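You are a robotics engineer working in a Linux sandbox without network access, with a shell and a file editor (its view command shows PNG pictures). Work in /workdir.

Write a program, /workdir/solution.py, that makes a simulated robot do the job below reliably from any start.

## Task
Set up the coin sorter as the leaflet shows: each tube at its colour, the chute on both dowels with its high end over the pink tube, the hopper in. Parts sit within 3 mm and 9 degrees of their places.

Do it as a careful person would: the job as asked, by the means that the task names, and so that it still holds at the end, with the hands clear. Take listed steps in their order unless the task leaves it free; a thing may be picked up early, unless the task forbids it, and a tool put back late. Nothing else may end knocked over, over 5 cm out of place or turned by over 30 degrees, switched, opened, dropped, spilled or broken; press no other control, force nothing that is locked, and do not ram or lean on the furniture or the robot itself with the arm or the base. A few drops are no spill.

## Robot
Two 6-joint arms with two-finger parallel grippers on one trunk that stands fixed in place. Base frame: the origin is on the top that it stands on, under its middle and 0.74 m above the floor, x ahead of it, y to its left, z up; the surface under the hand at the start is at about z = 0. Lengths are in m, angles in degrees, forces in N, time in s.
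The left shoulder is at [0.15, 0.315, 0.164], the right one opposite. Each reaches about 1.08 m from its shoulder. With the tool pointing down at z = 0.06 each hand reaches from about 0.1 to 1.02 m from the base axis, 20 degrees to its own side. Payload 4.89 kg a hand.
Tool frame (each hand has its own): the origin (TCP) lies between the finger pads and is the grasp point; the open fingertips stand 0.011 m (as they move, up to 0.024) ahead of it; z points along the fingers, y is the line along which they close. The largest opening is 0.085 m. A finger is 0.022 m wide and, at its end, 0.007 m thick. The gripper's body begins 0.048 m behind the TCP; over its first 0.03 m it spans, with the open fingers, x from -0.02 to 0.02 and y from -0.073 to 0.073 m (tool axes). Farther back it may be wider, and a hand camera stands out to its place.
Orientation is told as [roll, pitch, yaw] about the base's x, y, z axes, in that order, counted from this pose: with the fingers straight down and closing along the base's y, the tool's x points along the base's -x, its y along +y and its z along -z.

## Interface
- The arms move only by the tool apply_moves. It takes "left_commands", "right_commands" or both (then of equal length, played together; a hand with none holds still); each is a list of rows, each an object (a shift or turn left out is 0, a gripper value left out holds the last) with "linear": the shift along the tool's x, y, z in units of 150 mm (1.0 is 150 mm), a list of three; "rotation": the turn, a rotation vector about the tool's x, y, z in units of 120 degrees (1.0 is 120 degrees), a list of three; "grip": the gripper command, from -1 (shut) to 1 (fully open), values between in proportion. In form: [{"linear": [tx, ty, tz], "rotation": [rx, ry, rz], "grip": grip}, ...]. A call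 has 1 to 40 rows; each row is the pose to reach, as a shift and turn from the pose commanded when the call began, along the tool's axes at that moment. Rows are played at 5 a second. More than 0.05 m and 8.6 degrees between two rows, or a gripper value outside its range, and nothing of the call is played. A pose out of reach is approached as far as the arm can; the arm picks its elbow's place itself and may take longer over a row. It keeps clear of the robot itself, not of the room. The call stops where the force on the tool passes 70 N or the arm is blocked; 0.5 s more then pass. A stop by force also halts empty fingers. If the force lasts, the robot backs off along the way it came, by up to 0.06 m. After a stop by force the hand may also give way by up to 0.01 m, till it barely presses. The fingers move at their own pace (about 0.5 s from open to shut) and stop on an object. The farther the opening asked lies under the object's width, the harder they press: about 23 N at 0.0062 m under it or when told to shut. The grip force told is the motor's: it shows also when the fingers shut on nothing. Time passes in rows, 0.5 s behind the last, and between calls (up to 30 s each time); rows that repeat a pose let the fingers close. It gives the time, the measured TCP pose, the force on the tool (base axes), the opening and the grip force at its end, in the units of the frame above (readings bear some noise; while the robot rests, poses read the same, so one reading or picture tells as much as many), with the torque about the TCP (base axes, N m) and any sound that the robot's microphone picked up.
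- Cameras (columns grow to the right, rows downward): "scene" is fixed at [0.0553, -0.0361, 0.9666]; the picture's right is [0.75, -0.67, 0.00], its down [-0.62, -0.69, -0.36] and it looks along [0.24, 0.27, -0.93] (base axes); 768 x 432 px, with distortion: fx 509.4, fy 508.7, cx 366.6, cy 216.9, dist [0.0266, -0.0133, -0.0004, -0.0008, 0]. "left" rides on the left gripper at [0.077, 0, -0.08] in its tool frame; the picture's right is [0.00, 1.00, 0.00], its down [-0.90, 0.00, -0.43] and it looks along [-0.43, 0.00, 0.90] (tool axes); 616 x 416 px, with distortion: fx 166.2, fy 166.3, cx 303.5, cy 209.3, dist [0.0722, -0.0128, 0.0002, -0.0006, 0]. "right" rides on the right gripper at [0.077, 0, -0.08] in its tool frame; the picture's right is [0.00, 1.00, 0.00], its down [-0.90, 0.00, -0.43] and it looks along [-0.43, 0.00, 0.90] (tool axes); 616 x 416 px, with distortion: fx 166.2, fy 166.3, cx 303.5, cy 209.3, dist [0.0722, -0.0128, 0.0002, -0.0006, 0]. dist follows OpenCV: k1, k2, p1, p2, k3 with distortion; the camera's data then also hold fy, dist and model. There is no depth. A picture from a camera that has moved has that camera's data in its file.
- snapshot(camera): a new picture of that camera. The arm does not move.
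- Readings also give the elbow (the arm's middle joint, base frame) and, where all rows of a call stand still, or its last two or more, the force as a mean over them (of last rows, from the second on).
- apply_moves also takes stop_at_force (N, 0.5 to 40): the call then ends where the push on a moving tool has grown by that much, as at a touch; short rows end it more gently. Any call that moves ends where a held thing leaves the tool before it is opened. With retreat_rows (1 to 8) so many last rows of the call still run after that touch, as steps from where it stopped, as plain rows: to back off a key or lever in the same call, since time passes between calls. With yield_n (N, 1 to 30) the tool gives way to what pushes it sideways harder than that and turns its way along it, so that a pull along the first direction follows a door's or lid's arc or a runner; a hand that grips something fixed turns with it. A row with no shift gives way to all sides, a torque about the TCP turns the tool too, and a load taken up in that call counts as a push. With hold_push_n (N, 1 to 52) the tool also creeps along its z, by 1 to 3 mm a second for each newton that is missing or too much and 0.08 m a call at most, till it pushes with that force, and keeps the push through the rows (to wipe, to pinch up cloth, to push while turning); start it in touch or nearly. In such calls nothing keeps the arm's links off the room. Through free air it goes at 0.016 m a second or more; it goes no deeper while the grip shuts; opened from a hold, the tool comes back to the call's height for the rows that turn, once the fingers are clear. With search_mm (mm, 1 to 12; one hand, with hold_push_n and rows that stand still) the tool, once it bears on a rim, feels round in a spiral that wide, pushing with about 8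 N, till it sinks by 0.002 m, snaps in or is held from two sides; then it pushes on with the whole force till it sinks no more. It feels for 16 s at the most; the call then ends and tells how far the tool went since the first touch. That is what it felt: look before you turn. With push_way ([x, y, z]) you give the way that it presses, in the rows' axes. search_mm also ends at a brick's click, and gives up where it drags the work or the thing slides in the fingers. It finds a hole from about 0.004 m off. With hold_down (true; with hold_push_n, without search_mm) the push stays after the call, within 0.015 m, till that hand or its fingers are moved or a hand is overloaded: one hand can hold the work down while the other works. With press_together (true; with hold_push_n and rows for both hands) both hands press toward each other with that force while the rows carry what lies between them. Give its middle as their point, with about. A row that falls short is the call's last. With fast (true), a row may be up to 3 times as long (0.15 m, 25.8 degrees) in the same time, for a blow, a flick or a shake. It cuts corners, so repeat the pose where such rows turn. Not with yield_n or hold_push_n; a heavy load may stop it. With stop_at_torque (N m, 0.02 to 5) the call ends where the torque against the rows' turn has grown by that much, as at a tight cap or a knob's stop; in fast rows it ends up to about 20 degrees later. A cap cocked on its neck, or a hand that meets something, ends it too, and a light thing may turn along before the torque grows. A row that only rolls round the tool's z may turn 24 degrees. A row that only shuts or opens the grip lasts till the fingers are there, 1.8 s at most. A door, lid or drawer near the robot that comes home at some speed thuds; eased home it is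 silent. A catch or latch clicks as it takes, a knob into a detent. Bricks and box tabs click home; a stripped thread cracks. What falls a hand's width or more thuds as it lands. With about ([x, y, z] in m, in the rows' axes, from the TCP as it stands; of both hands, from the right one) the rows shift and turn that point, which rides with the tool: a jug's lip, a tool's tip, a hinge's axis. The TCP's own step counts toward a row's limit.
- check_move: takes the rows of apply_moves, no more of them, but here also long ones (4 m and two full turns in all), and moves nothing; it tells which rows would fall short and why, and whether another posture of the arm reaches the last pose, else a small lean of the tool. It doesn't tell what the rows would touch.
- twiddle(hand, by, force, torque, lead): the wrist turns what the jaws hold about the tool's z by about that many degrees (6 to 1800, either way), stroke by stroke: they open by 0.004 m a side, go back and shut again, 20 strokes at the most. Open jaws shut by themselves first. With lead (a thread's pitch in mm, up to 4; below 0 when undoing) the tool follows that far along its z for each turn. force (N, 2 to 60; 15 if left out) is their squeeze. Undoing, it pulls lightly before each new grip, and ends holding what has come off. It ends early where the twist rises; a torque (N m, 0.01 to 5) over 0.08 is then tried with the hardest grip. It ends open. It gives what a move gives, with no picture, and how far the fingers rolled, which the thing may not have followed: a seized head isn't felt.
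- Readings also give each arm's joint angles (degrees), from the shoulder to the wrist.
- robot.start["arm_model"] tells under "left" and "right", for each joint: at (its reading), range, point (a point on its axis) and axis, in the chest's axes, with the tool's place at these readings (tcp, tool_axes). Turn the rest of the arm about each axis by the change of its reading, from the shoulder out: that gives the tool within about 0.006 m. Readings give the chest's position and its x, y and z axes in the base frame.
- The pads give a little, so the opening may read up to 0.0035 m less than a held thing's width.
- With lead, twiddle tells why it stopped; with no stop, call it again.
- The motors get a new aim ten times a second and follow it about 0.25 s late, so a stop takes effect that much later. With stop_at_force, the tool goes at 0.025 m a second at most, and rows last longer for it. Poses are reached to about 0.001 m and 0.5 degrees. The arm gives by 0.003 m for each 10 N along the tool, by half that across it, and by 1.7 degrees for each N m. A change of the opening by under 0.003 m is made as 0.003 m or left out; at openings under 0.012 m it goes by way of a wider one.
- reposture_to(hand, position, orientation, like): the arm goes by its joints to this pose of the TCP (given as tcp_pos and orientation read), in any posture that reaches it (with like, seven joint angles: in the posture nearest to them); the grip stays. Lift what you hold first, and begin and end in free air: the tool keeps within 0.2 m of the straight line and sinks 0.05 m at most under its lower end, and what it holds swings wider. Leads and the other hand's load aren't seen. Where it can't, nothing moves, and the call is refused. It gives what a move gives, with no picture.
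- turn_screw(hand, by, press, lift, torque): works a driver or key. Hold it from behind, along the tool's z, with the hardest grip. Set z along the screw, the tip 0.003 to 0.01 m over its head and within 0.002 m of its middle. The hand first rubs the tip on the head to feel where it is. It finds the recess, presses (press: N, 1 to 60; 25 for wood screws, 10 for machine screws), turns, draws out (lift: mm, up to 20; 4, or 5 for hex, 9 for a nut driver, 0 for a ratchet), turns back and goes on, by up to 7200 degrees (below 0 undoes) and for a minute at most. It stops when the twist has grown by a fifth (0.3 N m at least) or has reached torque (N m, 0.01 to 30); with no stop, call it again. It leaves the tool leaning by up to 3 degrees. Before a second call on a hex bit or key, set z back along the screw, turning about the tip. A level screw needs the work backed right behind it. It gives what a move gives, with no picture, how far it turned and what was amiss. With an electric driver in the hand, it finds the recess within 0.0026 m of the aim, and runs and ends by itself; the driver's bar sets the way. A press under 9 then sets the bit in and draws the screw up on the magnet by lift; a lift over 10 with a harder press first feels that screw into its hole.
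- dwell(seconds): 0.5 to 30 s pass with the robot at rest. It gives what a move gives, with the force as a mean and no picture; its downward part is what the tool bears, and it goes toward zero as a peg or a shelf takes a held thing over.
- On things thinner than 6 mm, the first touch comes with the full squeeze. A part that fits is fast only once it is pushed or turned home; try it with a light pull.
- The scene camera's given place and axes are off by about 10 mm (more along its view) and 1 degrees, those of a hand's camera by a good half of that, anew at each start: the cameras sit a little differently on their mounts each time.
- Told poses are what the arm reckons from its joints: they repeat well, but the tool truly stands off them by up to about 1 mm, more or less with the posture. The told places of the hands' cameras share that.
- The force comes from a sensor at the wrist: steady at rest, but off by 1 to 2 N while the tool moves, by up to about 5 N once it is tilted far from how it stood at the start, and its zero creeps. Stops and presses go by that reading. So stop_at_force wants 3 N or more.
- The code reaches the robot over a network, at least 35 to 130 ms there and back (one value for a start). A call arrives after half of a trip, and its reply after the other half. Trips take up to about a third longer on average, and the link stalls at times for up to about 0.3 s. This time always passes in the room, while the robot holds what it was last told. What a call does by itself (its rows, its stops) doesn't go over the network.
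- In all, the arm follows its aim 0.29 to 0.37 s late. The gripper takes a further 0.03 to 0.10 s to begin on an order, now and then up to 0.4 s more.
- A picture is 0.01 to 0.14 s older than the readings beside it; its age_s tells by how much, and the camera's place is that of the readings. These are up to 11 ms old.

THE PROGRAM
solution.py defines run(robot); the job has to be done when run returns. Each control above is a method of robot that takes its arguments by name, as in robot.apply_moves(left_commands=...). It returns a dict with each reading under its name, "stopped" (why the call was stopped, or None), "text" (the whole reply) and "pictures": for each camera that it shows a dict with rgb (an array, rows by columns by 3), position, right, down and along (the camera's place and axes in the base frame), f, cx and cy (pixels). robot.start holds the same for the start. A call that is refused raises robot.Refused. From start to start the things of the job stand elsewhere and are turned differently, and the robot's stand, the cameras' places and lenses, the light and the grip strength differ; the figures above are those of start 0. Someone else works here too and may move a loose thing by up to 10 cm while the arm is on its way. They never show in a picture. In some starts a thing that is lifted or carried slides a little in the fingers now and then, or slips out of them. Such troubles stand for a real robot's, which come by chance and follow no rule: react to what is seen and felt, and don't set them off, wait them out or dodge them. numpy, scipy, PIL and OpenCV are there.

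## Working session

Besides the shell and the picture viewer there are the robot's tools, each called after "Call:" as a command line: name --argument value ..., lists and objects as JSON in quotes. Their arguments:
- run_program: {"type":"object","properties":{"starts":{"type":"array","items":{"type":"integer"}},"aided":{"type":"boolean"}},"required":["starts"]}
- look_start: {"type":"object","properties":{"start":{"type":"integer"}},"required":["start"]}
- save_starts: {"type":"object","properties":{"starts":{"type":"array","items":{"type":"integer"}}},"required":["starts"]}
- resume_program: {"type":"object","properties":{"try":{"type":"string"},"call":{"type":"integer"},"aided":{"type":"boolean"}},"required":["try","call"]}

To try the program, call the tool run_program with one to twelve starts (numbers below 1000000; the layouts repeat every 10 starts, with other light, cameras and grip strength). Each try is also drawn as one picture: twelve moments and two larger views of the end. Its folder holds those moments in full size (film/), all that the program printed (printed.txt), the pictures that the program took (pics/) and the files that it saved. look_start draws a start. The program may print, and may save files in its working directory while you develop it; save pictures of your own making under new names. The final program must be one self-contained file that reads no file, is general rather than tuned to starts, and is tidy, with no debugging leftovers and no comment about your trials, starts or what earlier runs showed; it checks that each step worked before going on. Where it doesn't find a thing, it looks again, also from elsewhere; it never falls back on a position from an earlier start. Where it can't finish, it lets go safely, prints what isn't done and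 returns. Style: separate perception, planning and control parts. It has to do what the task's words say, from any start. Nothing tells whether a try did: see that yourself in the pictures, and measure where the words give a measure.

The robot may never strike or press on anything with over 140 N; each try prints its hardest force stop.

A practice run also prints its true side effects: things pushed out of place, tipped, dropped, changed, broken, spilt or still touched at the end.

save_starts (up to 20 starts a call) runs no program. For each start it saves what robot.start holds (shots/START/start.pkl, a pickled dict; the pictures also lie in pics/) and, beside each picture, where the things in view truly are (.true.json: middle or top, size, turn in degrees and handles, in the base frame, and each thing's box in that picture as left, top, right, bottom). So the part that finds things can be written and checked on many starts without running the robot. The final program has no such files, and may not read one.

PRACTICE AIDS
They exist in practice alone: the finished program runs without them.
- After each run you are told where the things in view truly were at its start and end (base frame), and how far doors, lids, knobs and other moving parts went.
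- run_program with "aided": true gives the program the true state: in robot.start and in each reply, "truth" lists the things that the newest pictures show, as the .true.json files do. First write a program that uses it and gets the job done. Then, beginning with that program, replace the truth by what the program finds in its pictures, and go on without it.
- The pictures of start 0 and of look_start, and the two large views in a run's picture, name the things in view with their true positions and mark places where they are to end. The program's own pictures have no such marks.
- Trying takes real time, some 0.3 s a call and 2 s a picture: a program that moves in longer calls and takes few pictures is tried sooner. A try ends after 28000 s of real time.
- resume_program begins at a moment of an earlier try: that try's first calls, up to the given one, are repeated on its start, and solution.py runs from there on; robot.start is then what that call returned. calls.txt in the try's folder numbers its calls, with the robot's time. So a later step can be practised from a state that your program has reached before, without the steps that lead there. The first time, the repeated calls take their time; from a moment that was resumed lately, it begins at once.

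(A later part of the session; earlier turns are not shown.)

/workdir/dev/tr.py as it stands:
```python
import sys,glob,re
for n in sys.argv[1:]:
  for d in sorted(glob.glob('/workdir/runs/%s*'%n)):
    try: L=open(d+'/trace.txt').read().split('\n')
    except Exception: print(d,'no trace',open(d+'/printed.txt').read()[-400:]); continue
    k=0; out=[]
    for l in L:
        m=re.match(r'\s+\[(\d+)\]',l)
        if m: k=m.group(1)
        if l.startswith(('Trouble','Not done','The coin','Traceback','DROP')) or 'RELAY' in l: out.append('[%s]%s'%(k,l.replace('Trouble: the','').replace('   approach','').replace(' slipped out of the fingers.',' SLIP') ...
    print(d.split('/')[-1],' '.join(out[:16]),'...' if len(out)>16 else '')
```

```bash
cd /workdir; python dev/tr.py 030 | cut -c1-500; grep -h "BIAS\|hold_push\|let go\|sits .* False" runs/030_*/trace.txt | sed "s/'hold_push_n'/P/; s/stopped in row.*hand)://" | cut -c1-120 | awk '/BIAS/{printf "\n%s ", $2; next} {gsub(/\[[0-9.]+, [0-9.-]+, /,"["); printf "|%s", $0}' | grep "P:\|False" | sed 's/  */ /g' | cut -c1-330
```

```text
030_start70 [221] chute left cost 8.4 tilt 45/45 RELAY 22s [314]The coin sorter is set up. 
030_start71 [296]The coin sorter is set up. 
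030_start72 [301]The coin sorter is set up. 
030_start73 [108] purple tube SLIP [330]The coin sorter is set up. 
030_start74 [307]The coin sorter is set up. 
030_start75 [290]The coin sorter is set up. 
030_start76 [146] yellow tube left cost 8.6 tilt 45/45 RELAY 24s [301] hopper does not go in. [312] hopper is not where it was. [331] hopper left cost 11.8 tilt 30/45 RELAY 13s [335] hopper left cost 9.3 tilt 2/15 RELAY 15s [391]The coin sorter is set up. 
030_start77 [319] hopper does not sit right. [372]The coin sorter is set up. 
1.6 | [275] t482 left {P: 8} [0.1425] F [7.9] w 0.0437 []| [276] t487 left {P: 8, 'search_mm': 4} [0.1244] F [0.3] w 0.0437 it sank and bears again,| let go chute over seat -0.8
1.7 | [120] t262 right {P: 8} [0.0827] F [-3.4, -1.0, 7.6] w 0.03 []| [121] t266 right {P: 8, 'search_mm': 4} [0.0736] F [-0.7, -0.5, 1.0] w 0.03 it sank and bears again, | let go purple tube over seat 0.6
1.5 | [172] t341 right {P: 8} [0.0739] F [-4.6, -1.1, 7.6] w 0.0252 []| let go green tube over seat 0.9
1.8 | [197] t378 right {P: 8} [0.0733] F [-4.1, -3.9, 8.3] w 0.0228 []| let go yellow tube over seat -0.5
2.0 | [258] t475 left {P: 8} [0.141] F [2.0] w 0.0432 []| [259] t482 left {P: 8, 'search_mm': 4} [0.1312] F [0.7] w 0.0432 it sank and bears again,| let go chute over seat -1.9
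1.5 | [120] t262 right {P: 8} [0.0809] F [-1.0, 4.5, 1.7] w 0.0292 []| [121] t275 right {P: 8, 'search_mm': 4} [0.0726] F [8.3] w 0.0292 []| let go purple tube over seat 0.6| [124] sits purple tube False c0.78 s0.18 m0.38 err -1.5 6.4 0.6
1.7 | [201] t394 right {P: 8} [0.0753] F [1.1] w 0.0228 []| let go yellow tube over seat 2.8
1.9 | [227] t431 right {P: 8} [0.0837] F [-0.3, 4.1, 6.7] w 0.0204 []| [228] t435 right {P: 8, 'search_mm': 4} [0.0728] F [3.5] w 0.0204 it sank and bears again| let go pink tube over seat 1.2
1.8 | [222] t428 right {P: 8} [0.0774] F [-2.3, -1.0, 1.0] w 0.0224 []| [223] t445 right {P: 8, 'search_mm': 4} [0.0737] F [-1.9, 8.1, 6.1] w 0.0224 []| let go yellow tube over seat 1.0| [226] sits yellow tube False c0.85 s0.37 m0.57 err 0.7 0.7 0.4
1.8 | [137] t279 right {P: 8} [0.0817] F [8.0] w 0.027 []| [138] t281 right {P: 8, 'search_mm': 4} [0.0708] F [0.8] w 0.027 it sank and bears again, | let go blue tube over seat 0.5
1.4 | [170] t325 right {P: 8} [0.0807] F [1.2] w 0.0251 []| [171] t339 right {P: 8, 'search_mm': 4} [0.0726] F [7.8] w 0.0251 []| let go green tube over seat 1.7| [174] sits green tube False c0.56 s0.17 m0.26 err -2.3 10.6 -0.4
1.0 | [228] t416 right {P: 8} [0.0837] F [-3.2, -3.6, 7.1] w 0.0205 []| [229] t419 right {P: 8, 'search_mm': 4} [0.073] F [0.6] w 0.0205 it sank and bears again, o| let go pink tube over seat 1.1
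1.7 | [293] t526 left {P: 8} [0.2131] F [-0.5, 0.5, 6.8] w 0.0536 []| let go hopper over seat -1.2
2.0 | [194] t366 left {P: 8} [0.0864] F [-0.5, -0.4, 7.6] w 0.0228 []| [195] t370 left {P: 8, 'search_mm': 4} [0.0742] F [0.8] w 0.0228 it sank and bears again,| let go yellow tube over seat 0.9
2.0 | [93] t211 left {P: 8} [0.0821] F [-1.0, 3.9, 8.4] w 0.03 []| [94] t214 left {P: 8, 'search_mm': 4} [0.0732] F [-1.1, -0.1, 1.3] w 0.03 it sank and bears again, o| let go purple tube over seat 0.2
1.1 | [189] t364 left {P: 8} [0.0837] F [-2.1, 5.0, 5.7] w 0.0227 []| [190] t366 left {P: 8, 'search_mm': 4} [0.0728] F [-1.1, 1.1, 1.6] w 0.0227 it sank and bears again,| let go yellow tube over seat 0.8
2.1 | [216] t403 left {P: 8} [0.0814] F [8.7] w 0.0204 []| [217] t406 left {P: 8, 'search_mm': 4} [0.0723] F [-1.3, 1.1, 1.0] w 0.0204 it sank and bears again, | let go pink tube over seat 0.1
1.9 | [377] t673 left {P: 8} [0.224] F [-1.1, 3.0, 8.2] w 0.0532 []| [378] t680 left {P: 8, 'search_mm': 4} [0.2188] F [1.0] w 0.0532 it sank and bears again, | let go hopper over seat 2.4
2.1 | [121] t271 right {P: 8} [0.0838] F [-5.9, -2.3, 9.7] w 0.03 []| [122] t274 right {P: 8, 'search_mm': 4} [0.0733] F [1.7] w 0.03 it sank and bears again, o| let go purple tube over seat 0.7
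2.1 | [176] t351 right {P: 8} [0.0849] F [7.8] w 0.0247 []| [177] t356 right {P: 8, 'search_mm': 4} [0.0728] F [2.3] w 0.0247 it sank and bears again| let go green tube over seat 1.3| [180] sits green tube False c0.64 s0.14 m0.28 err -1.0 0.5 -0.2
2.0 | [295] t546 left {P: 8} [0.2243] F [-0.3, -0.9, 7.9] w 0.0535 []| [296] t557 left {P: 8, 'search_mm': 4} [0.2168] F [-0.4, -1.1, 1.7] w 0.0533 it sank and bears again| let go hopper over seat 1.9| [299] sits hopper False c0.73 s0.16 m0.34 err 1.8 4.2 -5.5 tilt 0.1/19 at [0.197]| [309] sits hopper False c0.64 s0.11 m0.26 err
```

```bash
cd /workdir; cut -c1-160 runs/030_start76/trace.txt | awk '/^green/{g=1} g' | sed -n '1,14p;' ; echo ...; cut -c1-160 runs/030_start76/trace.txt | grep -n "base\|yellow" | sed -n 1,26p; echo ...;  cut -c1-175 runs/030_start76/trace.txt | sed -n '/^hopper/,$p' | head -62; echo =====;  cut -c1-160 runs/030_start70/trace.txt | sed -n '/^chute/,/^hopper/p' | grep -v "sits .*tube" | head -24
```

```text
green tube
   approach green tube left cost 1.4 tilt 0/0 seat 10s
   [126] confirm green tube True c0.85 s0.44 m0.63 err -0.3 0.1 0.0
   [128] t264 left {'stop_at_force': 5} [0.2562, 0.5403, 0.0607] F [-0.6, 0.7, 0.3] w 0.036  []
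   [129] confirm green tube True c0.85 s0.50 m0.68 err -0.4 0.5 0.6
   [133] held green tube c0.82 s0.49 m0.65 err -0.6 0.9 1.1 slid [-0. -0. -0.]
   [136] held green tube c0.83 s0.46 m0.63 err -0.0 0.9 1.3 slid [ 0.1 -0.4 -0.8]
   [136] confirm base True c0.91 s0.72 m0.93 err -0.4 0.3 0.4 yaw 0.25
   [140] held green tube c0.83 s0.47 m0.63 err -0.1 0.7 1.4 tilt 0.2/1 slid [0. 0. 0.]
   [140] confirm base True c0.88 s0.69 m0.87 err -0.4 0.2 0.6 yaw 0.21
   BIAS 1.1 mm
   [143] t284 left {'stop_at_force': 4} [0.4141, 0.3676, 0.0739] F [-0.4, -0.2, 1.4] w 0.0248 stopped in row 14 (left hand): the force on the tool changed []
   let go green tube over seat 0.5
   [146] sits green tube True c0.86 s0.37 m0.58 err -0.5 0.9 0.6
...
2:   [13] find base 3 True c0.92 s0.36 m0.61 err -4.5 -6.3 1.1 yaw 0.20  3.2s
4:   [33] find base 3 True c0.68 s0.38 m0.46 err 1.7 6.4 -1.2 yaw -0.78  3.4s
14:   [67] find yellow tube 10 True c0.83 s0.48 m0.65 err 0.2 0.2 0.1  5.0s
22:   [84] confirm base True c0.93 s0.77 m1.00 err -0.8 0.3 0.7 yaw -0.48
24:   [88] confirm base True c0.91 s0.69 m0.90 err -0.8 0.4 0.7 yaw -0.49
39:   [111] confirm base True c0.91 s0.76 m0.96 err -0.4 0.2 0.5 yaw 0.29
41:   [115] confirm base True c0.87 s0.73 m0.89 err -0.5 0.0 0.5 yaw 0.26
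54:   [136] confirm base True c0.91 s0.72 m0.93 err -0.4 0.3 0.4 yaw 0.25
56:   [140] confirm base True c0.88 s0.69 m0.87 err -0.4 0.2 0.6 yaw 0.21
61:yellow tube
62:   approach yellow tube left cost 8.6 tilt 45/45 RELAY 24s
63:   [151] confirm yellow tube True c0.86 s0.39 m0.60 err 0.0 -0.1 0.2
65:   [154] confirm yellow tube True c0.66 s0.39 m0.46 err 0.0 -0.0 0.4
66:   [158] held yellow tube c0.63 s0.41 m0.45 err -5.8 7.4 -4.1 tilt 3.0/0 slid [-1.9  9.3 -3.1]
67:   [161] held yellow tube c0.65 s0.33 m0.41 err 4.2 7.6 -5.4 tilt 0.1/3 slid [0. 0. 0.]
69:   let go yellow tube over seat -22.8
70:   [166] confirm yellow tube True c0.85 s0.44 m0.63 err -0.6 1.1 -0.1
71:yellow tube
72:   approach yellow tube left cost 0.4 tilt 0/0 seat 14s
73:   [170] confirm yellow tube True c0.83 s0.53 m0.69 err -1.2 0.3 -0.1
75:   [173] confirm yellow tube True c0.74 s0.45 m0.56 err -0.8 0.0 0.2
76:   [177] held yellow tube c0.78 s0.60 m0.70 err -0.2 1.2 2.1 slid [ 1.5 -1.4 -0.6]
77:   [180] held yellow tube c0.78 s0.45 m0.58 err -0.3 0.8 1.0 tilt 0.2/1 slid [0. 0. 0.]
78:   [180] confirm base True c0.87 s0.62 m0.80 err -0.3 0.3 0.4 yaw 0.34
79:   [184] held yellow tube c0.80 s0.62 m0.73 err -0.2 1.0 1.6 slid [0. 0. 0.]
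80:   [184] confirm base True c0.84 s0.63 m0.78 err -0.2 0.3 0.8 yaw 0.28
...
hopper
   approach hopper left cost 4.0 tilt 15/15 seat 7s
   [257] confirm hopper True c0.82 s0.63 m0.77 err -0.0 0.3 -0.1
   [259] t472 left {'stop_at_force': 5} [0.0775, 0.2385, 0.0509] F [-0.7, 0.1, 0.1] w 0.0699  []
   [260] confirm hopper True c0.75 s0.46 m0.57 err -0.0 -0.2 0.1
   [264] held hopper c0.79 s0.33 m0.50 err -0.6 0.3 0.9 slid [-0. -0.  0.]
   [268] held hopper c0.67 s0.03 m0.23 err -0.3 8.3 -22.3 tilt 0.2/5 slid [0. 0. 0.]
   [268] confirm chute True c0.80 s0.61 m0.73 err -0.5 0.3 0.7 yaw 0.29
   [272] held hopper c0.62 s0.03 m0.20 err 0.5 9.0 -22.1 tilt 0.5/5 slid [-0. -0.  0.]
   [272] confirm chute True c0.77 s0.46 m0.58 err -0.4 0.3 0.5 yaw 0.32
   BIAS 1.8 mm
   [275] t497 left {'stop_at_force': 4} [0.4235, 0.4765, 0.2066] F [-1.6, 0.0, 0.6] w 0.0524  []
   [277] held hopper c0.66 s0.04 m0.23 err -0.0 8.8 -22.1 tilt 0.1/5 slid [-0. -0.  0.]
   [280] held hopper c0.68 s0.05 m0.24 err 0.7 8.7 -22.1 tilt 0.1/5 slid [-0. -0.  0.]
   [280] confirm chute True c0.81 s0.62 m0.74 err -0.5 0.4 0.5 yaw 0.29
   [284] held hopper c0.64 s0.04 m0.22 err 0.2 8.6 -22.0 tilt 0.4/5 slid [-0. -0.  0.]
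   [284] confirm chute True c0.77 s0.47 m0.59 err -0.3 0.4 0.6 yaw 0.39
   BIAS 1.0 mm
   [287] t514 left {'stop_at_force': 4} [0.4206, 0.4786, 0.2066] F [-0.7, 0.6, 0.0] w 0.0524  []
   [289] held hopper c0.67 s0.05 m0.23 err 0.1 8.8 -22.3 tilt 0.3/5 slid [-0. -0.  0.]
   [292] held hopper c0.68 s0.04 m0.23 err 0.4 8.3 -21.6 tilt 0.3/5 slid [-0. -0.  0.]
   [292] confirm chute True c0.81 s0.61 m0.73 err -0.4 0.2 0.6 yaw 0.28
   [296] held hopper c0.63 s0.05 m0.22 err 0.3 8.8 -22.0 tilt 0.3/5 slid [0. 0. 0.]
   [296] confirm chute True c0.77 s0.47 m0.60 err -0.2 0.2 0.6 yaw 0.35
   BIAS 1.4 mm
   [299] t532 left {'stop_at_force': 4} [0.4223, 0.4761, 0.2064] F [-1.0, 0.5, 1.5] w 0.0524  []
   [301] held hopper c0.66 s0.04 m0.23 err 0.6 8.4 -22.0 tilt 0.2/5 slid [-0. -0. -0.]
Trouble: the hopper does not go in.
   [307] held hopper c0.62 s0.06 m0.22 err 8.2 0.7 -21.7 tilt 0.0/5 slid [ 0.  0. -0.]
   [309] t554 left {'stop_at_force': 3.5} [0.3693, 0.6395, 0.0433] F [-1.9, 0.8, -0.3] w 0.0524  []
   let go hopper over seat -172.4
   [312] find hopper 1 False c0.90 s0.18 m0.43 err 4.2 2.5 -1.0 tilt 72.3/75 at [0.406, 0.642, 0.025]  1.1s
   [312] confirm hopper False c0.34 s0.00 m0.10 err -36.0 -2.0 2.5 tilt 0.0/75 at [0.406, 0.642, 0.025]
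Trouble: the hopper is not where it was.
hopper
     askew none
     askew none
   [321] find hopper 2 True c0.90 s0.39 m0.62 err 0.9 0.3 -1.0 tilt 72.3/75 at [0.406, 0.642, 0.025]  5.4s
     askew none
     askew none
   [331] find hopper 3 True c0.90 s0.36 m0.59 err 0.1 0.5 -0.9 tilt 72.4/75 at [0.406, 0.642, 0.025] -> err 0.2 0.5 -0.8 tilt 72.5/75 at [0.406, 0.642, 0.025] 2.7s
   approach hopper left cost 11.8 tilt 30/45 RELAY 13s
   [335] confirm hopper True c0.92 s0.40 m0.64 err 0.8 0.8 -0.7 tilt 72.6/75 at [0.406, 0.642, 0.025]
   approach hopper left cost 9.3 tilt 2/15 RELAY 15s
   [339] confirm hopper True c0.82 s0.57 m0.72 err -0.3 0.8 -0.9 tilt 72.6/75 at [0.406, 0.642, 0.025]
   [341] t619 left {'stop_at_force': 5} [0.4249, 0.6439, 0.033] F [-0.8, 0.9, 0.7] w 0.0705  []
   [342] confirm hopper True c0.75 s0.55 m0.64 err -0.2 0.8 -1.2 tilt 72.6/75 at [0.406, 0.642, 0.025]
   [346] held hopper c0.82 s0.27 m0.47 err -2.3 -0.5 -2.4 tilt 70.3/75 at [0.406, 0.643, 0.089] slid [-2.2  1.1  2.3]
   [349] held hopper c0.83 s0.28 m0.48 err -3.1 -0.1 -1.5 tilt 90.1/94 at [0.313, 0.76, 0.096] slid [-0.  0. -0.]
   [351] t634 left {'stop_at_force': 3.5} [0.3339, 0.7602, 0.0327] F [0.1, 0.3, 0.8] w 0.0532 stopped in row 15 (left hand): the force on the tool changed []
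   let go hopper over seat -136.1
   [354] find hopper 1 True c0.87 s0.41 m0.62 err -1.4 1.2 -1.4 tilt 72.3/75 at [0.308, 0.761, 0.025]  0.9s
   [354] confirm hopper True c0.87 s0.41 m0.62 err -1.4 1.2 -1.4 tilt 72.3/75 at [0.308, 0.761, 0.025]
hopper
   approach hopper left cost 6.7 tilt 42/30 seat 5s
   [357] confirm hopper True c0.63 s0.56 m0.54 err -0.7 0.6 -1.5 tilt 72.3/75 at [0.308, 0.761, 0.025]
   [359] t647 left {'stop_at_force': 5} [0.3276, 0.7603, 0.0319] F [1.5, -0.1, 0.2] w 0.0705  []
   [360] confirm hopper True c0.66 s0.35 m0.43 err 0.3 0.3 -0.7 tilt 72.3/75 at [0.308, 0.761, 0.025]
   [365] held hopper c0.77 s0.29 m0.45 err -1.7 1.5 0.5 tilt 75.6/75 at [0.307, 0.76, 0.089] slid [-1.4  2.2 -3.4]
   [368] held hopper c0.55 s0.27 m0.31 err -0.1 1.1 -1.6 tilt 0.2/1 slid [-0. -0. -0.]
   [368] confirm chute True c0.74 s0.34 m0.47 err 0.4 1.2 0.5 yaw 0.29
   [372] held hopper c0.53 s0.28 m0.31 err 0.4 0.6 -0.9 tilt 0.2/1 slid [-0. -0. -0.]
=====
chute
   [214] confirm base True c0.91 s0.55 m0.77 err 0.5 0.1 0.6 yaw -0.42
   approach chute right cost 1.3 tilt 0/0 seat 18s
   [221] find chute 1 True c0.74 s0.69 m0.73 err -0.7 -1.1 -0.7 yaw -0.14  3.2s
   [221] confirm chute True c0.74 s0.69 m0.73 err -0.7 -1.1 -0.7 yaw -0.14
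   approach chute left cost 8.4 tilt 45/45 RELAY 22s
   [229] confirm chute True c0.84 s0.75 m0.88 err 0.6 0.5 0.4 yaw -0.36
   [231] t417 left {'stop_at_force': 5} [0.4464, 0.3769, 0.0961] F [-1.9, -0.5, -0.2] w 0.0592  []
   [232] confirm chute True c0.81 s0.68 m0.79 err 0.8 0.4 0.6 yaw -0.33
   [236] held chute c0.81 s0.63 m0.75 err 0.2 1.3 0.7 yaw -0.33 slid [ 0.2  0.1 -0.1]
   [239] held chute c0.81 s0.66 m0.78 err 0.5 0.2 0.9 yaw -0.35 slid [0. 0. 0.]
   [241] t430 left {'stop_at_force': 3.5} [0.4925, 0.4657, 0.0962] F [-1.8, -0.2, -0.3] w 0.0481 stopped in row 14 (left hand): the force on the tool changed []
   let go chute over seat -83.8
   [244] confirm chute True c0.83 s0.76 m0.88 err 0.6 0.8 0.5 yaw 0.10
chute
   [251] confirm base True c0.93 s0.51 m0.76 err 0.5 0.2 0.5 yaw -0.44
   approach chute left cost 0.7 tilt 0/0 seat 6s
   [255] confirm chute True c0.85 s0.61 m0.77 err 0.4 0.3 0.3 yaw 0.16
   [257] t454 left {'stop_at_force': 5} [0.4224, 0.4589, 0.0403] F [0.1, -0.5, 0.0] w 0.0544  []
   [258] confirm chute True c0.74 s0.35 m0.48 err -0.1 0.4 -0.0 yaw 0.18
   [262] held chute c0.73 s0.40 m0.51 err -0.6 0.6 0.1 yaw 0.19 tilt 0.6/1 slid [-0.  0. -0.]
   [266] held chute c0.70 s0.32 m0.43 err -0.2 -0.7 -0.7 yaw -0.33 slid [ 0.  0. -0.]
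   [266] confirm base True c0.76 s0.60 m0.68 err 0.4 0.6 0.4 yaw -0.57
   [270] held chute c0.70 s0.35 m0.45 err 0.2 -0.8 -0.2 yaw 0.17 slid [ 0.  0. -0.]
```

```bash
cd /workdir && wc -l src/*.py && cat src/f_job.py
```

```text
  182 src/a_geometry.py
  414 src/b_models.py
  475 src/c_perception.py
  357 src/d_planning.py
  203 src/e_control.py
  337 src/f_job.py
 1968 total


# ======================================================================================
# The job
# ======================================================================================

class Scout:
    """Moves a hand's camera about to find the things and to check on them."""

    def __init__(self, rig, tracker):
        self.rig, self.tracker, self.scene = rig, tracker, tracker.scene

    def survey(self):
        """Finds the things, and calibrates each camera that can get to the base."""
        views, tried = [], set()
        for attempt in range(6):
            self.rig.use(self.rig.idle.arm)
            if self.rig.hand.camera.is_calibrated:
                continue
            overview = self.rig.tour(overviews(self.rig.hand.side, attempt // 2), SURVEY_HEIGHT)
            views += overview
            if overview:
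                self.tracker.find(BASE, overview)
                self.tracker.find(LEAFLET, views[-9:])
            if BASE in self.scene.poses and (LEAFLET in self.scene.poses or attempt > 2):
                views += self.calibrate()
                tried.add(self.rig.hand)
            if len(tried) == 2 and self.rig.arms:
                break
        views = [view for view in views if view.camera.is_calibrated]
        if not views:
            raise Trouble("no camera gets a steady view of the base")
        for shape in (LEAFLET, HOLDER, CHUTE, HOPPER, *TUBES[::-1]):
            self.tracker.find(shape, views)
        self.scene.clutter = find_clutter(views, self.scene.solids())
        self.scene.spots = find_bare_spots(views, self.scene.solids())
        for part in set(SEATS) - set(self.scene.poses):
            self.scene.lose(part, self.scene.middle(BASE) - 0.15 * AHEAD)

    def calibrate(self):
        """Learns how the working hand's camera sits; gives views of the base and of what is round it."""
        for _ in range(3):
            views = self.rig.tour(calibration_poses(self.scene.poses[BASE]))
            if len(views) < 3:
                break
            if self.tracker.calibrate(views):
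                return views[::2] + self.rig.tour(surroundings(self.scene.middle(BASE)))
            views = self.rig.tour([viewpoints(self.scene.middle(BASE), (0.24, SURVEY_HEIGHT))])
            if views:
                self.tracker.confirm(BASE, views)
        return []

    def hunt(self, shape):
        """Looks for a thing from more and more places, the nearest first, with either hand."""
        near, screens = self.scene.lost[shape], list(self.scene.clutter)
        area, bar = (around(near, 0.2), Tracker.CONVINCING) if shape is BASE else (WORK_AREA, Tracker.PROMISING)
        for stops in lookouts(near):
            views = []
            for stop in stops:
                able = (arm for arm in self.rig.arms if any(self.rig.planner.is_roomy(arm, goal) for goal in stop))
                self.rig.use(next(able, self.rig.hand.arm))
                for view in self.rig.tour([stop], SURVEY_HEIGHT):
                    views = views[-2:] + [view]
                    self.tracker.watch(view, shape)
                    if len(views) > 1 and self.tracker.find(shape, views, area, True, bar, screens):
                        place = self.scene.middle(shape)
                        if self.inspect(shape):
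                            return
                        screens.append(Solid.box(*(np.add(x, both(0.02)) for x in place)))
        raise Hopeless(f"the {shape.name} is not to be seen")

    def inspect(self, shape):
        """Makes out from close by how a thing that was found rests; tells whether it is really there."""
        place = self.scene.middle(shape)
        stops = side_views(self.scene.poses[BASE]) if shape is BASE else glances(place, shape.radius_round)
        views = self.rig.tour_with_any(stops)
        for view in views:
            self.tracker.watch(view, shape)
        if not views or not self.tracker.find(shape, views, around(place, 0.05), fallen=True):
            self.scene.lose(shape, place)
        elif shape in SEATS and length(place_of(self.scene.poses[shape] - self.scene.seat(shape))) < 0.02:
            if self.tracker.confirm(SEATS[shape].bearer, views) and self.tracker.sits(shape, views):
                self.scene.settle(shape)
        return shape not in self.scene.lost

    def review(self, parts):
        """Checks from the side and from above that parts still sit right, and from closer by where in doubt."""
        stops = side_views(self.scene.poses[BASE])
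        if HOPPER in parts:
            stops += [viewpoints(self.scene.middle(HOPPER), (0.27, 0.32), aside=0.06)]
        views = self.rig.tour_with_any(stops)
        if not views or not self.tracker.confirm(BASE, views):
            raise Missing(BASE, "the base is not where it was", self.scene.middle(BASE))
        for part in parts:
            place = self.scene.middle(part)
            if not (self.tracker.sits(part, views) or self.tracker.sits(part, self.rig.tour_with_any(glances(place)))):
                raise Missing(part, f"the {part.name} does not sit right", place)

    def check_load(self):
        hand = self.rig.hand
        view = self.rig.look()
        if hand.load:
            hand.load = self.tracker.held(hand.load, view)
        return view

    def observe(self, shape, must_show=True):
        """Looks at a thing from where the hand is; gives the motion from where it was believed to be."""
        before, view, load = self.scene.poses[shape], self.check_load(), self.rig.hand.load
        if not self.tracker.confirm(shape, [view]) and must_show:
            missing = self.scene.whole(shape)
            raise Missing(missing, f"the {shape.name} is not where it was", self.scene.middle(missing))
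        self.tracker.watch(view, shape, load and load.shape)
        return shape.movement(before, self.scene.poses[shape])


class Job:
    """Takes each part to its seat in the leaflet's order, and mends what goes wrong on the way."""

    ROUNDS_PER_PART = 20

    def __init__(self, robot):
        self.scene = Scene()
        self.tracker = Tracker(self.scene)
        self.rig = Rig(robot, self.scene)
        self.planner, self.scout = self.rig.planner, Scout(self.rig, self.tracker)
        self.rounds = Counter()
        self.is_surveyed = self.is_checked = False

    @property
    def hand(self):
        return self.rig.hand

    def tool_for(self, pose, height=0.0):
        """The tool pose that has the held part at a height over a pose."""
        return raised(pose @ invert(self.hand.load.pose), height)

    def approach(self, part, may_seat):
        """Brings a hand over the part for the best transfer that the robot can follow through."""
        for transfer in self.planner.moves(part, self.rig.arms):
            _, arm, load, pick, place, to_seat = transfer
            if to_seat and not may_seat:
                continue
            lifted, opening = raised(pick, HOVER), opening_for(load.width)
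            carrying = next(self.planner.routes(arm, lifted, raised(place, HOVER), load.width, load), None)
            if carrying is None:
                continue
            self.rig.use(arm)
            self.hand.set_opening(min(opening, self.hand.opening))
            over = self.planner.over(part, self.scene.poses[part], pick)
            way = self.rig.way_to(over, np.array([pick, lifted]), np.concatenate([carrying, [place]]))
            if way is not None:
                self.hand.follow(way)
                self.hand.set_opening(opening)
                return transfer
        raise Missing(part, f"no hand can bring the {part.name} to its place", self.scene.middle(part))

    def pick(self, part, may_seat):
        """Takes the part up; gives the transfer that its grasp was chosen for."""
        for _ in range(4):
            transfer = self.approach(part, may_seat)
            self.planner.setbacks.append(transfer.pick)
            pick = self.scout.observe(part) @ transfer.pick
            distance, angle = gap(pick, transfer.pick)
            if distance < 0.006 and angle < 8 and self.planner.can_descend(self.hand.arm, transfer.load, pick):
                break
            self.planner.setbacks.pop()
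        else:
            raise Missing(part, f"the {part.name} does not stay where it is", self.scene.middle(part))
        self.hand.go(withdrawn(pick, HOVER - 0.01))
        if self.hand.feel(pick, 5, 0.004):
            raise Missing(part, f"the fingers met something on their way to the {part.name}", place_of(pick))
        pick = self.scout.observe(part, must_show=False) @ pick
        distance, angle = gap(pick, self.hand.pose)
        if distance > 0.007 or angle > 10:
            raise Trouble(f"the {part.name} is not between the fingers")
        if distance > 0.0012:
            self.hand.go(pick)
        self.hand.grip(transfer.load, pick @ transfer.load.pose)
        self.planner.setbacks.pop()
        self.hand.go(raised(self.hand.aim, HOVER), 0.01)
        self.scout.check_load()
        return transfer

    def let_go(self):
        self.scene.put(self.hand.load.shape, self.hand.pose @ self.hand.load.pose)
        self.hand.release()
        self.hand.go(raised(self.hand.aim, HOVER), 0.012)

    def set_down(self, pose):
        """Stands or lays the held part on the table."""
        part = self.hand.load.shape
        self.rig.travel(self.tool_for(pose, HOVER))
        self.scout.check_load()
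        self.hand.go(self.tool_for(pose, 0.012), 0.012)
        self.hand.feel(self.tool_for(pose, -0.008), 3.5, 0.001)
        self.let_go()
        self.scene.put(part, pose)
        self.scout.observe(part)

    def insert(self, pose):
        """Lines the held part up with its seat by sight and lowers it in by touch."""
        part = self.hand.load.shape
        bearer, _, depth, aside = SEATS[part]
        on_bearer = invert(self.scene.poses[bearer]) @ pose

        def tool_at(height, side=0.0):
            return self.tool_for(self.scene.poses[bearer] @ shift(abs(side) / 3, side) @ on_bearer, height)

        def is_down():
            return self.hand.pose[2, 3] < tool_at(0.0035)[2, 3]

        def line_up():
            for _ in range(3):
                stands = sorted((tool_at(HOVER, side) for side in both(aside)), key=lambda tool: tool[0, 3])
                if not self.rig.reach(stands):
                    raise Trouble(f"there is no way to bring the {part.name} over its seat")
                if gap(self.scout.observe(bearer) @ self.hand.pose, self.hand.pose)[0] < 0.008:
                    break
            self.rig.travel(tool_at(HOVER))
            self.hand.go(tool_at(depth + 0.008), 0.012)
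            if aside:
                self.scout.check_load()
            else:
                self.scout.observe(bearer)
            self.hand.go(tool_at(depth + 0.004))

        def lower():
            for force in (4, 8):
                if not self.hand.feel(tool_at(-0.009), force):
                    return False
                if is_down():
                    return True
            self.hand.press(8, rows=8)
            if not is_down():
                self.hand.press(8, search_mm=4)
            return is_down()

        for _ in range(3):
            line_up()
            if lower():
                break
            self.hand.go(raised(self.hand.aim, HOVER - depth), 0.008)
            self.scout.check_load()
        else:
            raise Trouble(f"the {part.name} does not go in")
        self.let_go()
        self.scene.settle(part)
        if not self.tracker.sits(part, [self.rig.look()]):
            self.scout.review([part])

    def put_away(self):
        """Frees the hand of its load: on bare table, or else gently on whatever is under it."""
        for pose in islice(self.planner.resting_places(self.hand.arm, self.hand.load, self.hand.pose), 10):
            if self.rig.way_to(self.tool_for(pose, HOVER), self.tool_for(pose)[None]) is not None:
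                return self.set_down(pose)
        part = self.hand.load.shape
        for _ in range(4):
            if self.hand.feel(raised(self.hand.aim, -0.07), 3.5):
                break
        self.let_go()
        self.scene.lose(part, place_of(self.hand.pose))

    def back_off(self):
        """After trouble: lets things come to rest, draws the hand up and empties it."""
        self.hand.rest(1.5)
        if self.hand.pose[2, 3] < 0.25:
            self.hand.go(raised(self.hand.aim, 0.04), 0.01)
        if self.hand.load:
            self.put_away()

    def work_on(self, part):
        """One round of work toward seating the part; with no part left, the last check."""
        if not self.is_surveyed:
            self.scout.survey()
            self.is_surveyed = True
        for shape in (BASE, CHUTE, HOPPER, *TUBES):
            if shape in self.scene.lost:
                self.scout.hunt(shape)
        if part is None:
            self.scout.review([CHUTE, HOPPER])
            self.is_checked = True
        elif part not in self.scene.seated:
            covers_tubes = part is CHUTE and self.scene.touches(CHUTE, BASE)
            if part is CHUTE and not covers_tubes:
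                self.scout.review(TUBES)
            transfer = self.pick(part, may_seat=not covers_tubes)
            (self.insert if transfer.to_seat else self.set_down)(transfer.place @ transfer.load.pose)

    def unfinished(self):
        return [part for part in SEATS if part not in self.scene.seated]

    def next_part(self):
        """The tubes come first; a troublesome one waits for the others, which may be in its way."""
        def turn_of(part):
            return self.rounds[part] // 4 if part in TUBES else np.inf

        return min(self.unfinished(), key=turn_of, default=None)

    def assemble(self):
        troubled = False
        while not self.is_checked:
            part = self.next_part()
            self.rounds[part] += 1
            if self.rounds[part] > self.ROUNDS_PER_PART:
                raise Hopeless("too many attempts have failed")
            try:
                if troubled:
                    self.back_off()
                troubled = False
                self.work_on(part)
            except Trouble as trouble:
                print(f"Trouble: {trouble}.")
                troubled = True
                if isinstance(trouble, Missing):
                    self.scene.lose(trouble.shape, trouble.place)

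    def finish(self):
        """Leaves the hands empty and clear, and tells how far the job got."""
        for action in ([] if self.is_checked else [self.back_off]) + [self.rig.park]:
            try:
                action()
            except Trouble as trouble:
                print(f"Trouble: {trouble}.")
        if self.is_checked:
            print("The coin sorter is set up.")
        else:
            print("Not done: " + (", ".join(part.name for part in self.unfinished()) or "the last check") + ".")


def run(robot):
    job = Job(robot)
    try:
        job.assemble()
    except Hopeless as reason:
        print(f"Giving up: {reason}.")
    finally:
        job.finish()
```

```bash
cd /workdir && cat src/e_control.py && cat dev/build.py dev/mk
```

```text
# ======================================================================================
# Control
# ======================================================================================

class Trouble(Exception):
    """A step did not work out; the job looks again and goes on from what it sees."""


class Missing(Trouble):
    """A thing has to be looked for; it was last known near `place`."""

    def __init__(self, shape, message, place):
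        super().__init__(message)
        self.shape, self.place = shape, place


class Hopeless(Exception):
    """There is nothing left to try."""


class Hand:
    """Moves one gripper and keeps track of its commanded pose, its readings and its load."""

    ROW_SHIFT, ROW_TURN, ROWS_PER_CALL = 0.15, 120.0, 22
    SQUEEZE = 0.009

    def __init__(self, robot, arm):
        self.robot, self.arm, self.side = robot, arm, arm.side
        picture = robot.start["pictures"][self.side]
        self.offset = place_of(told_pose(picture) @ invert(CAMERA_MOUNT)) - robot.start[f"{self.side}_tcp_pos"]
        self.camera = Camera()
        self.load = None
        self.read(robot.start)
        self.aim = self.pose

    def read(self, reply):
        angles = reply[f"{self.side}_orientation"]
        rotation = Rotation.from_euler("xyz", angles, degrees=True).as_matrix()
        self.pose = frame(rotation, reply[f"{self.side}_tcp_pos"] + self.offset) @ TOOL_DOWN
        self.opening = reply[f"{self.side}_gripper_width"]
        self.force = np.array(reply[f"{self.side}_contact_force"])

    def rows(self, poses):
        steps = step_of(invert(self.aim) @ np.asarray(poses))
        for before, step in zip(steps, steps[1:]):
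            if length(step[3:] - before[3:]) > 180:
                step[3:] -= 360 * unit(step[3:])
        return [{"linear": (step[:3] / self.ROW_SHIFT).tolist(), "rotation": (step[3:] / self.ROW_TURN).tolist()}
                for step in steps]

    def send(self, rows, **options):
        """Plays rows; tells whether they were stopped."""
        try:
            reply = self.robot.apply_moves(**{f"{self.side}_commands": rows}, **options)
        except self.robot.Refused as refusal:
            raise Trouble(f"the robot refused a move ({refusal})") from refusal
        self.read(reply)
        stopped = reply["stopped"] or ""
        if "measured one" in stopped:
            self.aim = self.pose
        if self.load and ("left the tool" in stopped or self.is_empty(self.load.width)):
            part, self.load = self.load.shape, None
            raise Missing(part, f"the {part.name} slipped out of the fingers", place_of(self.pose))
        return stopped

    def is_empty(self, width):
        return self.opening < width - self.SQUEEZE + 0.002

    def can_follow(self, *legs):
        picks = [np.unique(np.linspace(0, len(leg) - 1, 40 // len(legs)).round().astype(int)) for leg in legs]
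        sparse = np.concatenate([leg[chosen] for leg, chosen in zip(legs, picks)])
        try:
            return "fall short" not in self.robot.check_move(**{f"{self.side}_commands": self.rows(sparse)})["text"]
        except self.robot.Refused:
            return False

    def follow(self, poses):
        """Moves through free air and comes to rest at the last pose."""
        for part in np.array_split(poses, -(-len(poses) // self.ROWS_PER_CALL)):
            stopped = self.send(self.rows(np.concatenate([part, part[-1:], part[-1:]])))
            distance, angle = gap(part[-1], self.pose)
            if stopped or distance > 0.012 or angle > 4:
                self.aim = self.pose
                raise Trouble(f"the {self.side} hand did not get where it was sent")
            trust = 1.0 if distance > 0.0012 or angle > 0.6 else 0.6
            self.aim = part[-1] @ motion(trust * step_of(invert(part[-1]) @ self.pose))

    def go(self, pose, pitch=0.02):
        self.follow(straight(self.aim, pose, pitch, 5))

    def feel(self, pose, force, pitch=0.0015):
        """Moves toward the pose till it touches something; tells whether it did."""
        start = self.aim
        poses = straight(start, pose, max(pitch, gap(start, pose)[0] / 36))
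        stopped = self.send(self.rows(np.concatenate([poses, poses[-1:]])), stop_at_force=force)
        if "measured one" not in stopped:
            way = place_of(pose) - place_of(start)
            share = np.clip(dot(place_of(self.pose) - place_of(start), way) / dot(way, way), 0, 1) if stopped else 1
            self.aim = start @ motion(share * step_of(invert(start) @ pose))
        return bool(stopped)

    def press(self, force, rows=3, **search):
        """Presses the load down steadily; with search_mm it also feels round for the hole."""
        self.send(self.rows([self.aim] * rows), hold_push_n=force, push_way=(-self.aim[2, :3]).tolist(), **search)
        self.aim = self.pose

    def set_opening(self, opening):
        if abs(opening - self.opening) > 0.002:
            self.send([{"grip": float(2 * opening / FULL_OPENING - 1)}])

    def grip(self, load, pose):
        """Closes on a part that was seen at a pose; the fingers bring it to their middle."""
        self.set_opening(load.width - self.SQUEEZE)
        self.send([{}])
        if self.is_empty(load.width) or self.opening > load.width + 0.003:
            self.set_opening(opening_for(load.width))
            raise Missing(load.shape, f"the fingers did not close on the {load.shape.name}", place_of(self.pose))
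        offset = step_of(invert(self.pose) @ pose @ invert(load.pose))
        self.load = load._replace(pose=motion(offset * (1, 0, 1, 0, 1, 0)) @ load.pose)

    def release(self):
        width, self.load = self.load.width, None
        self.set_opening(opening_for(width))

    def rest(self, seconds):
        self.read(self.robot.dwell(seconds=seconds))

    def look(self, others=()):
        """A view from the hand's camera; `others` are solids that may hide things in it."""
        picture = self.robot.snapshot(camera=self.side)["pictures"][self.side]
        tool = told_pose(picture) @ invert(CAMERA_MOUNT)
        self.offset = self.offset + 0.2 * (place_of(tool) - place_of(self.pose))
        self.pose = tool
        return View(picture, self.camera, self.opening, others)


class Rig:
    """Moves the working hand about the scene while the other one is parked."""

    def __init__(self, robot, scene):
        chest, model = np.array(robot.start["chest position"]), robot.start["arm_model"]
        arms = [Arm(side, chest + model[side]["point"][0]) for side in ("left", "right")]
        self.hand, self.idle = (Hand(robot, arm) for arm in arms)
        self.scene, self.planner = scene, Planner(scene, arms)

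    @property
    def arms(self):
        """The arms whose cameras can be trusted, the working one first."""
        return [hand.arm for hand in (self.hand, self.idle) if hand.camera.is_calibrated]

    def way_to(self, goal, *onward, floor=0.0):
        """A free way to the pose which the robot can follow, and the onward legs after it; or None."""
        hand = self.hand
        ways = self.planner.routes(hand.arm, hand.aim, goal, hand.opening, hand.load, floor)
        return next((way for way in islice(ways, 4) if hand.can_follow(way, *onward)), None)

    def reach(self, goals, floor=0.0):
        """Goes to the first of the poses that it can, crossing over no lower than the floor; tells whether it did."""
        for goal in goals:
            way = self.way_to(goal, floor=floor)
            if way is not None:
                self.hand.follow(way)
                return True
        return False

    def travel(self, goal, floor=0.0):
        if not self.reach([goal], floor):
            raise Trouble(f"the {self.hand.side} hand has no free way")

    def park(self):
        self.travel(self.hand.arm.chain(self.hand.arm.parked[None])[1][0], SURVEY_HEIGHT)

    def use(self, arm):
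        """Makes this arm the working one."""
        if arm is not self.hand.arm:
            self.park()
            self.hand, self.idle = self.idle, self.hand

    def look(self):
        arm = self.hand.arm
        joints = arm.solve(self.hand.pose[None])[0]
        own = [arm.foot] if np.isnan(joints).any() else arm.solids(joints)[0][:4]
        return self.hand.look(own + MAST + self.idle.arm.solids(self.idle.arm.parked)[0])

    def tour(self, stops, floor=0.0):
        """A view from each stop that can be reached with room to spare; a stop is a list of poses to choose from."""
        views = []
        for goals in stops:
            if self.reach((goal for goal in goals if self.planner.is_roomy(self.hand.arm, goal)), floor):
                self.hand.set_opening(FULL_OPENING)
                views.append(self.look())
        return views

    def tour_with_any(self, stops):
        """The views of a tour by the first hand that gets to most of its stops."""
        views = []
        for arm in self.arms:
            if len(views) <= len(stops) / 2:
                self.use(arm)
                views += self.tour(stops)
        return views
"""build.py [final | dev [extra files]]: concatenates src/ into solution.py"""
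import sys, glob, os
os.chdir('/workdir')
text = ''.join(open(f).read() for f in sorted(glob.glob('src/?_*.py')))
open('dev/sol.py', 'w').write(text)
mode = sys.argv[1] if len(sys.argv) > 1 else 'lib'
if mode == 'dev':
    for f in sys.argv[2:] + ['dev/recorder.py']:
        text += '\n\n' + open(f).read()
if mode != 'lib':
    open('solution.py', 'w').write(text)
print(mode, text.count('\n'), 'lines')
#!/bin/sh
cd /workdir && python dev/build.py dev dev/truthlib.py dev/debug.py "$@" && python -c "import ast;ast.parse(open('solution.py').read())"
```

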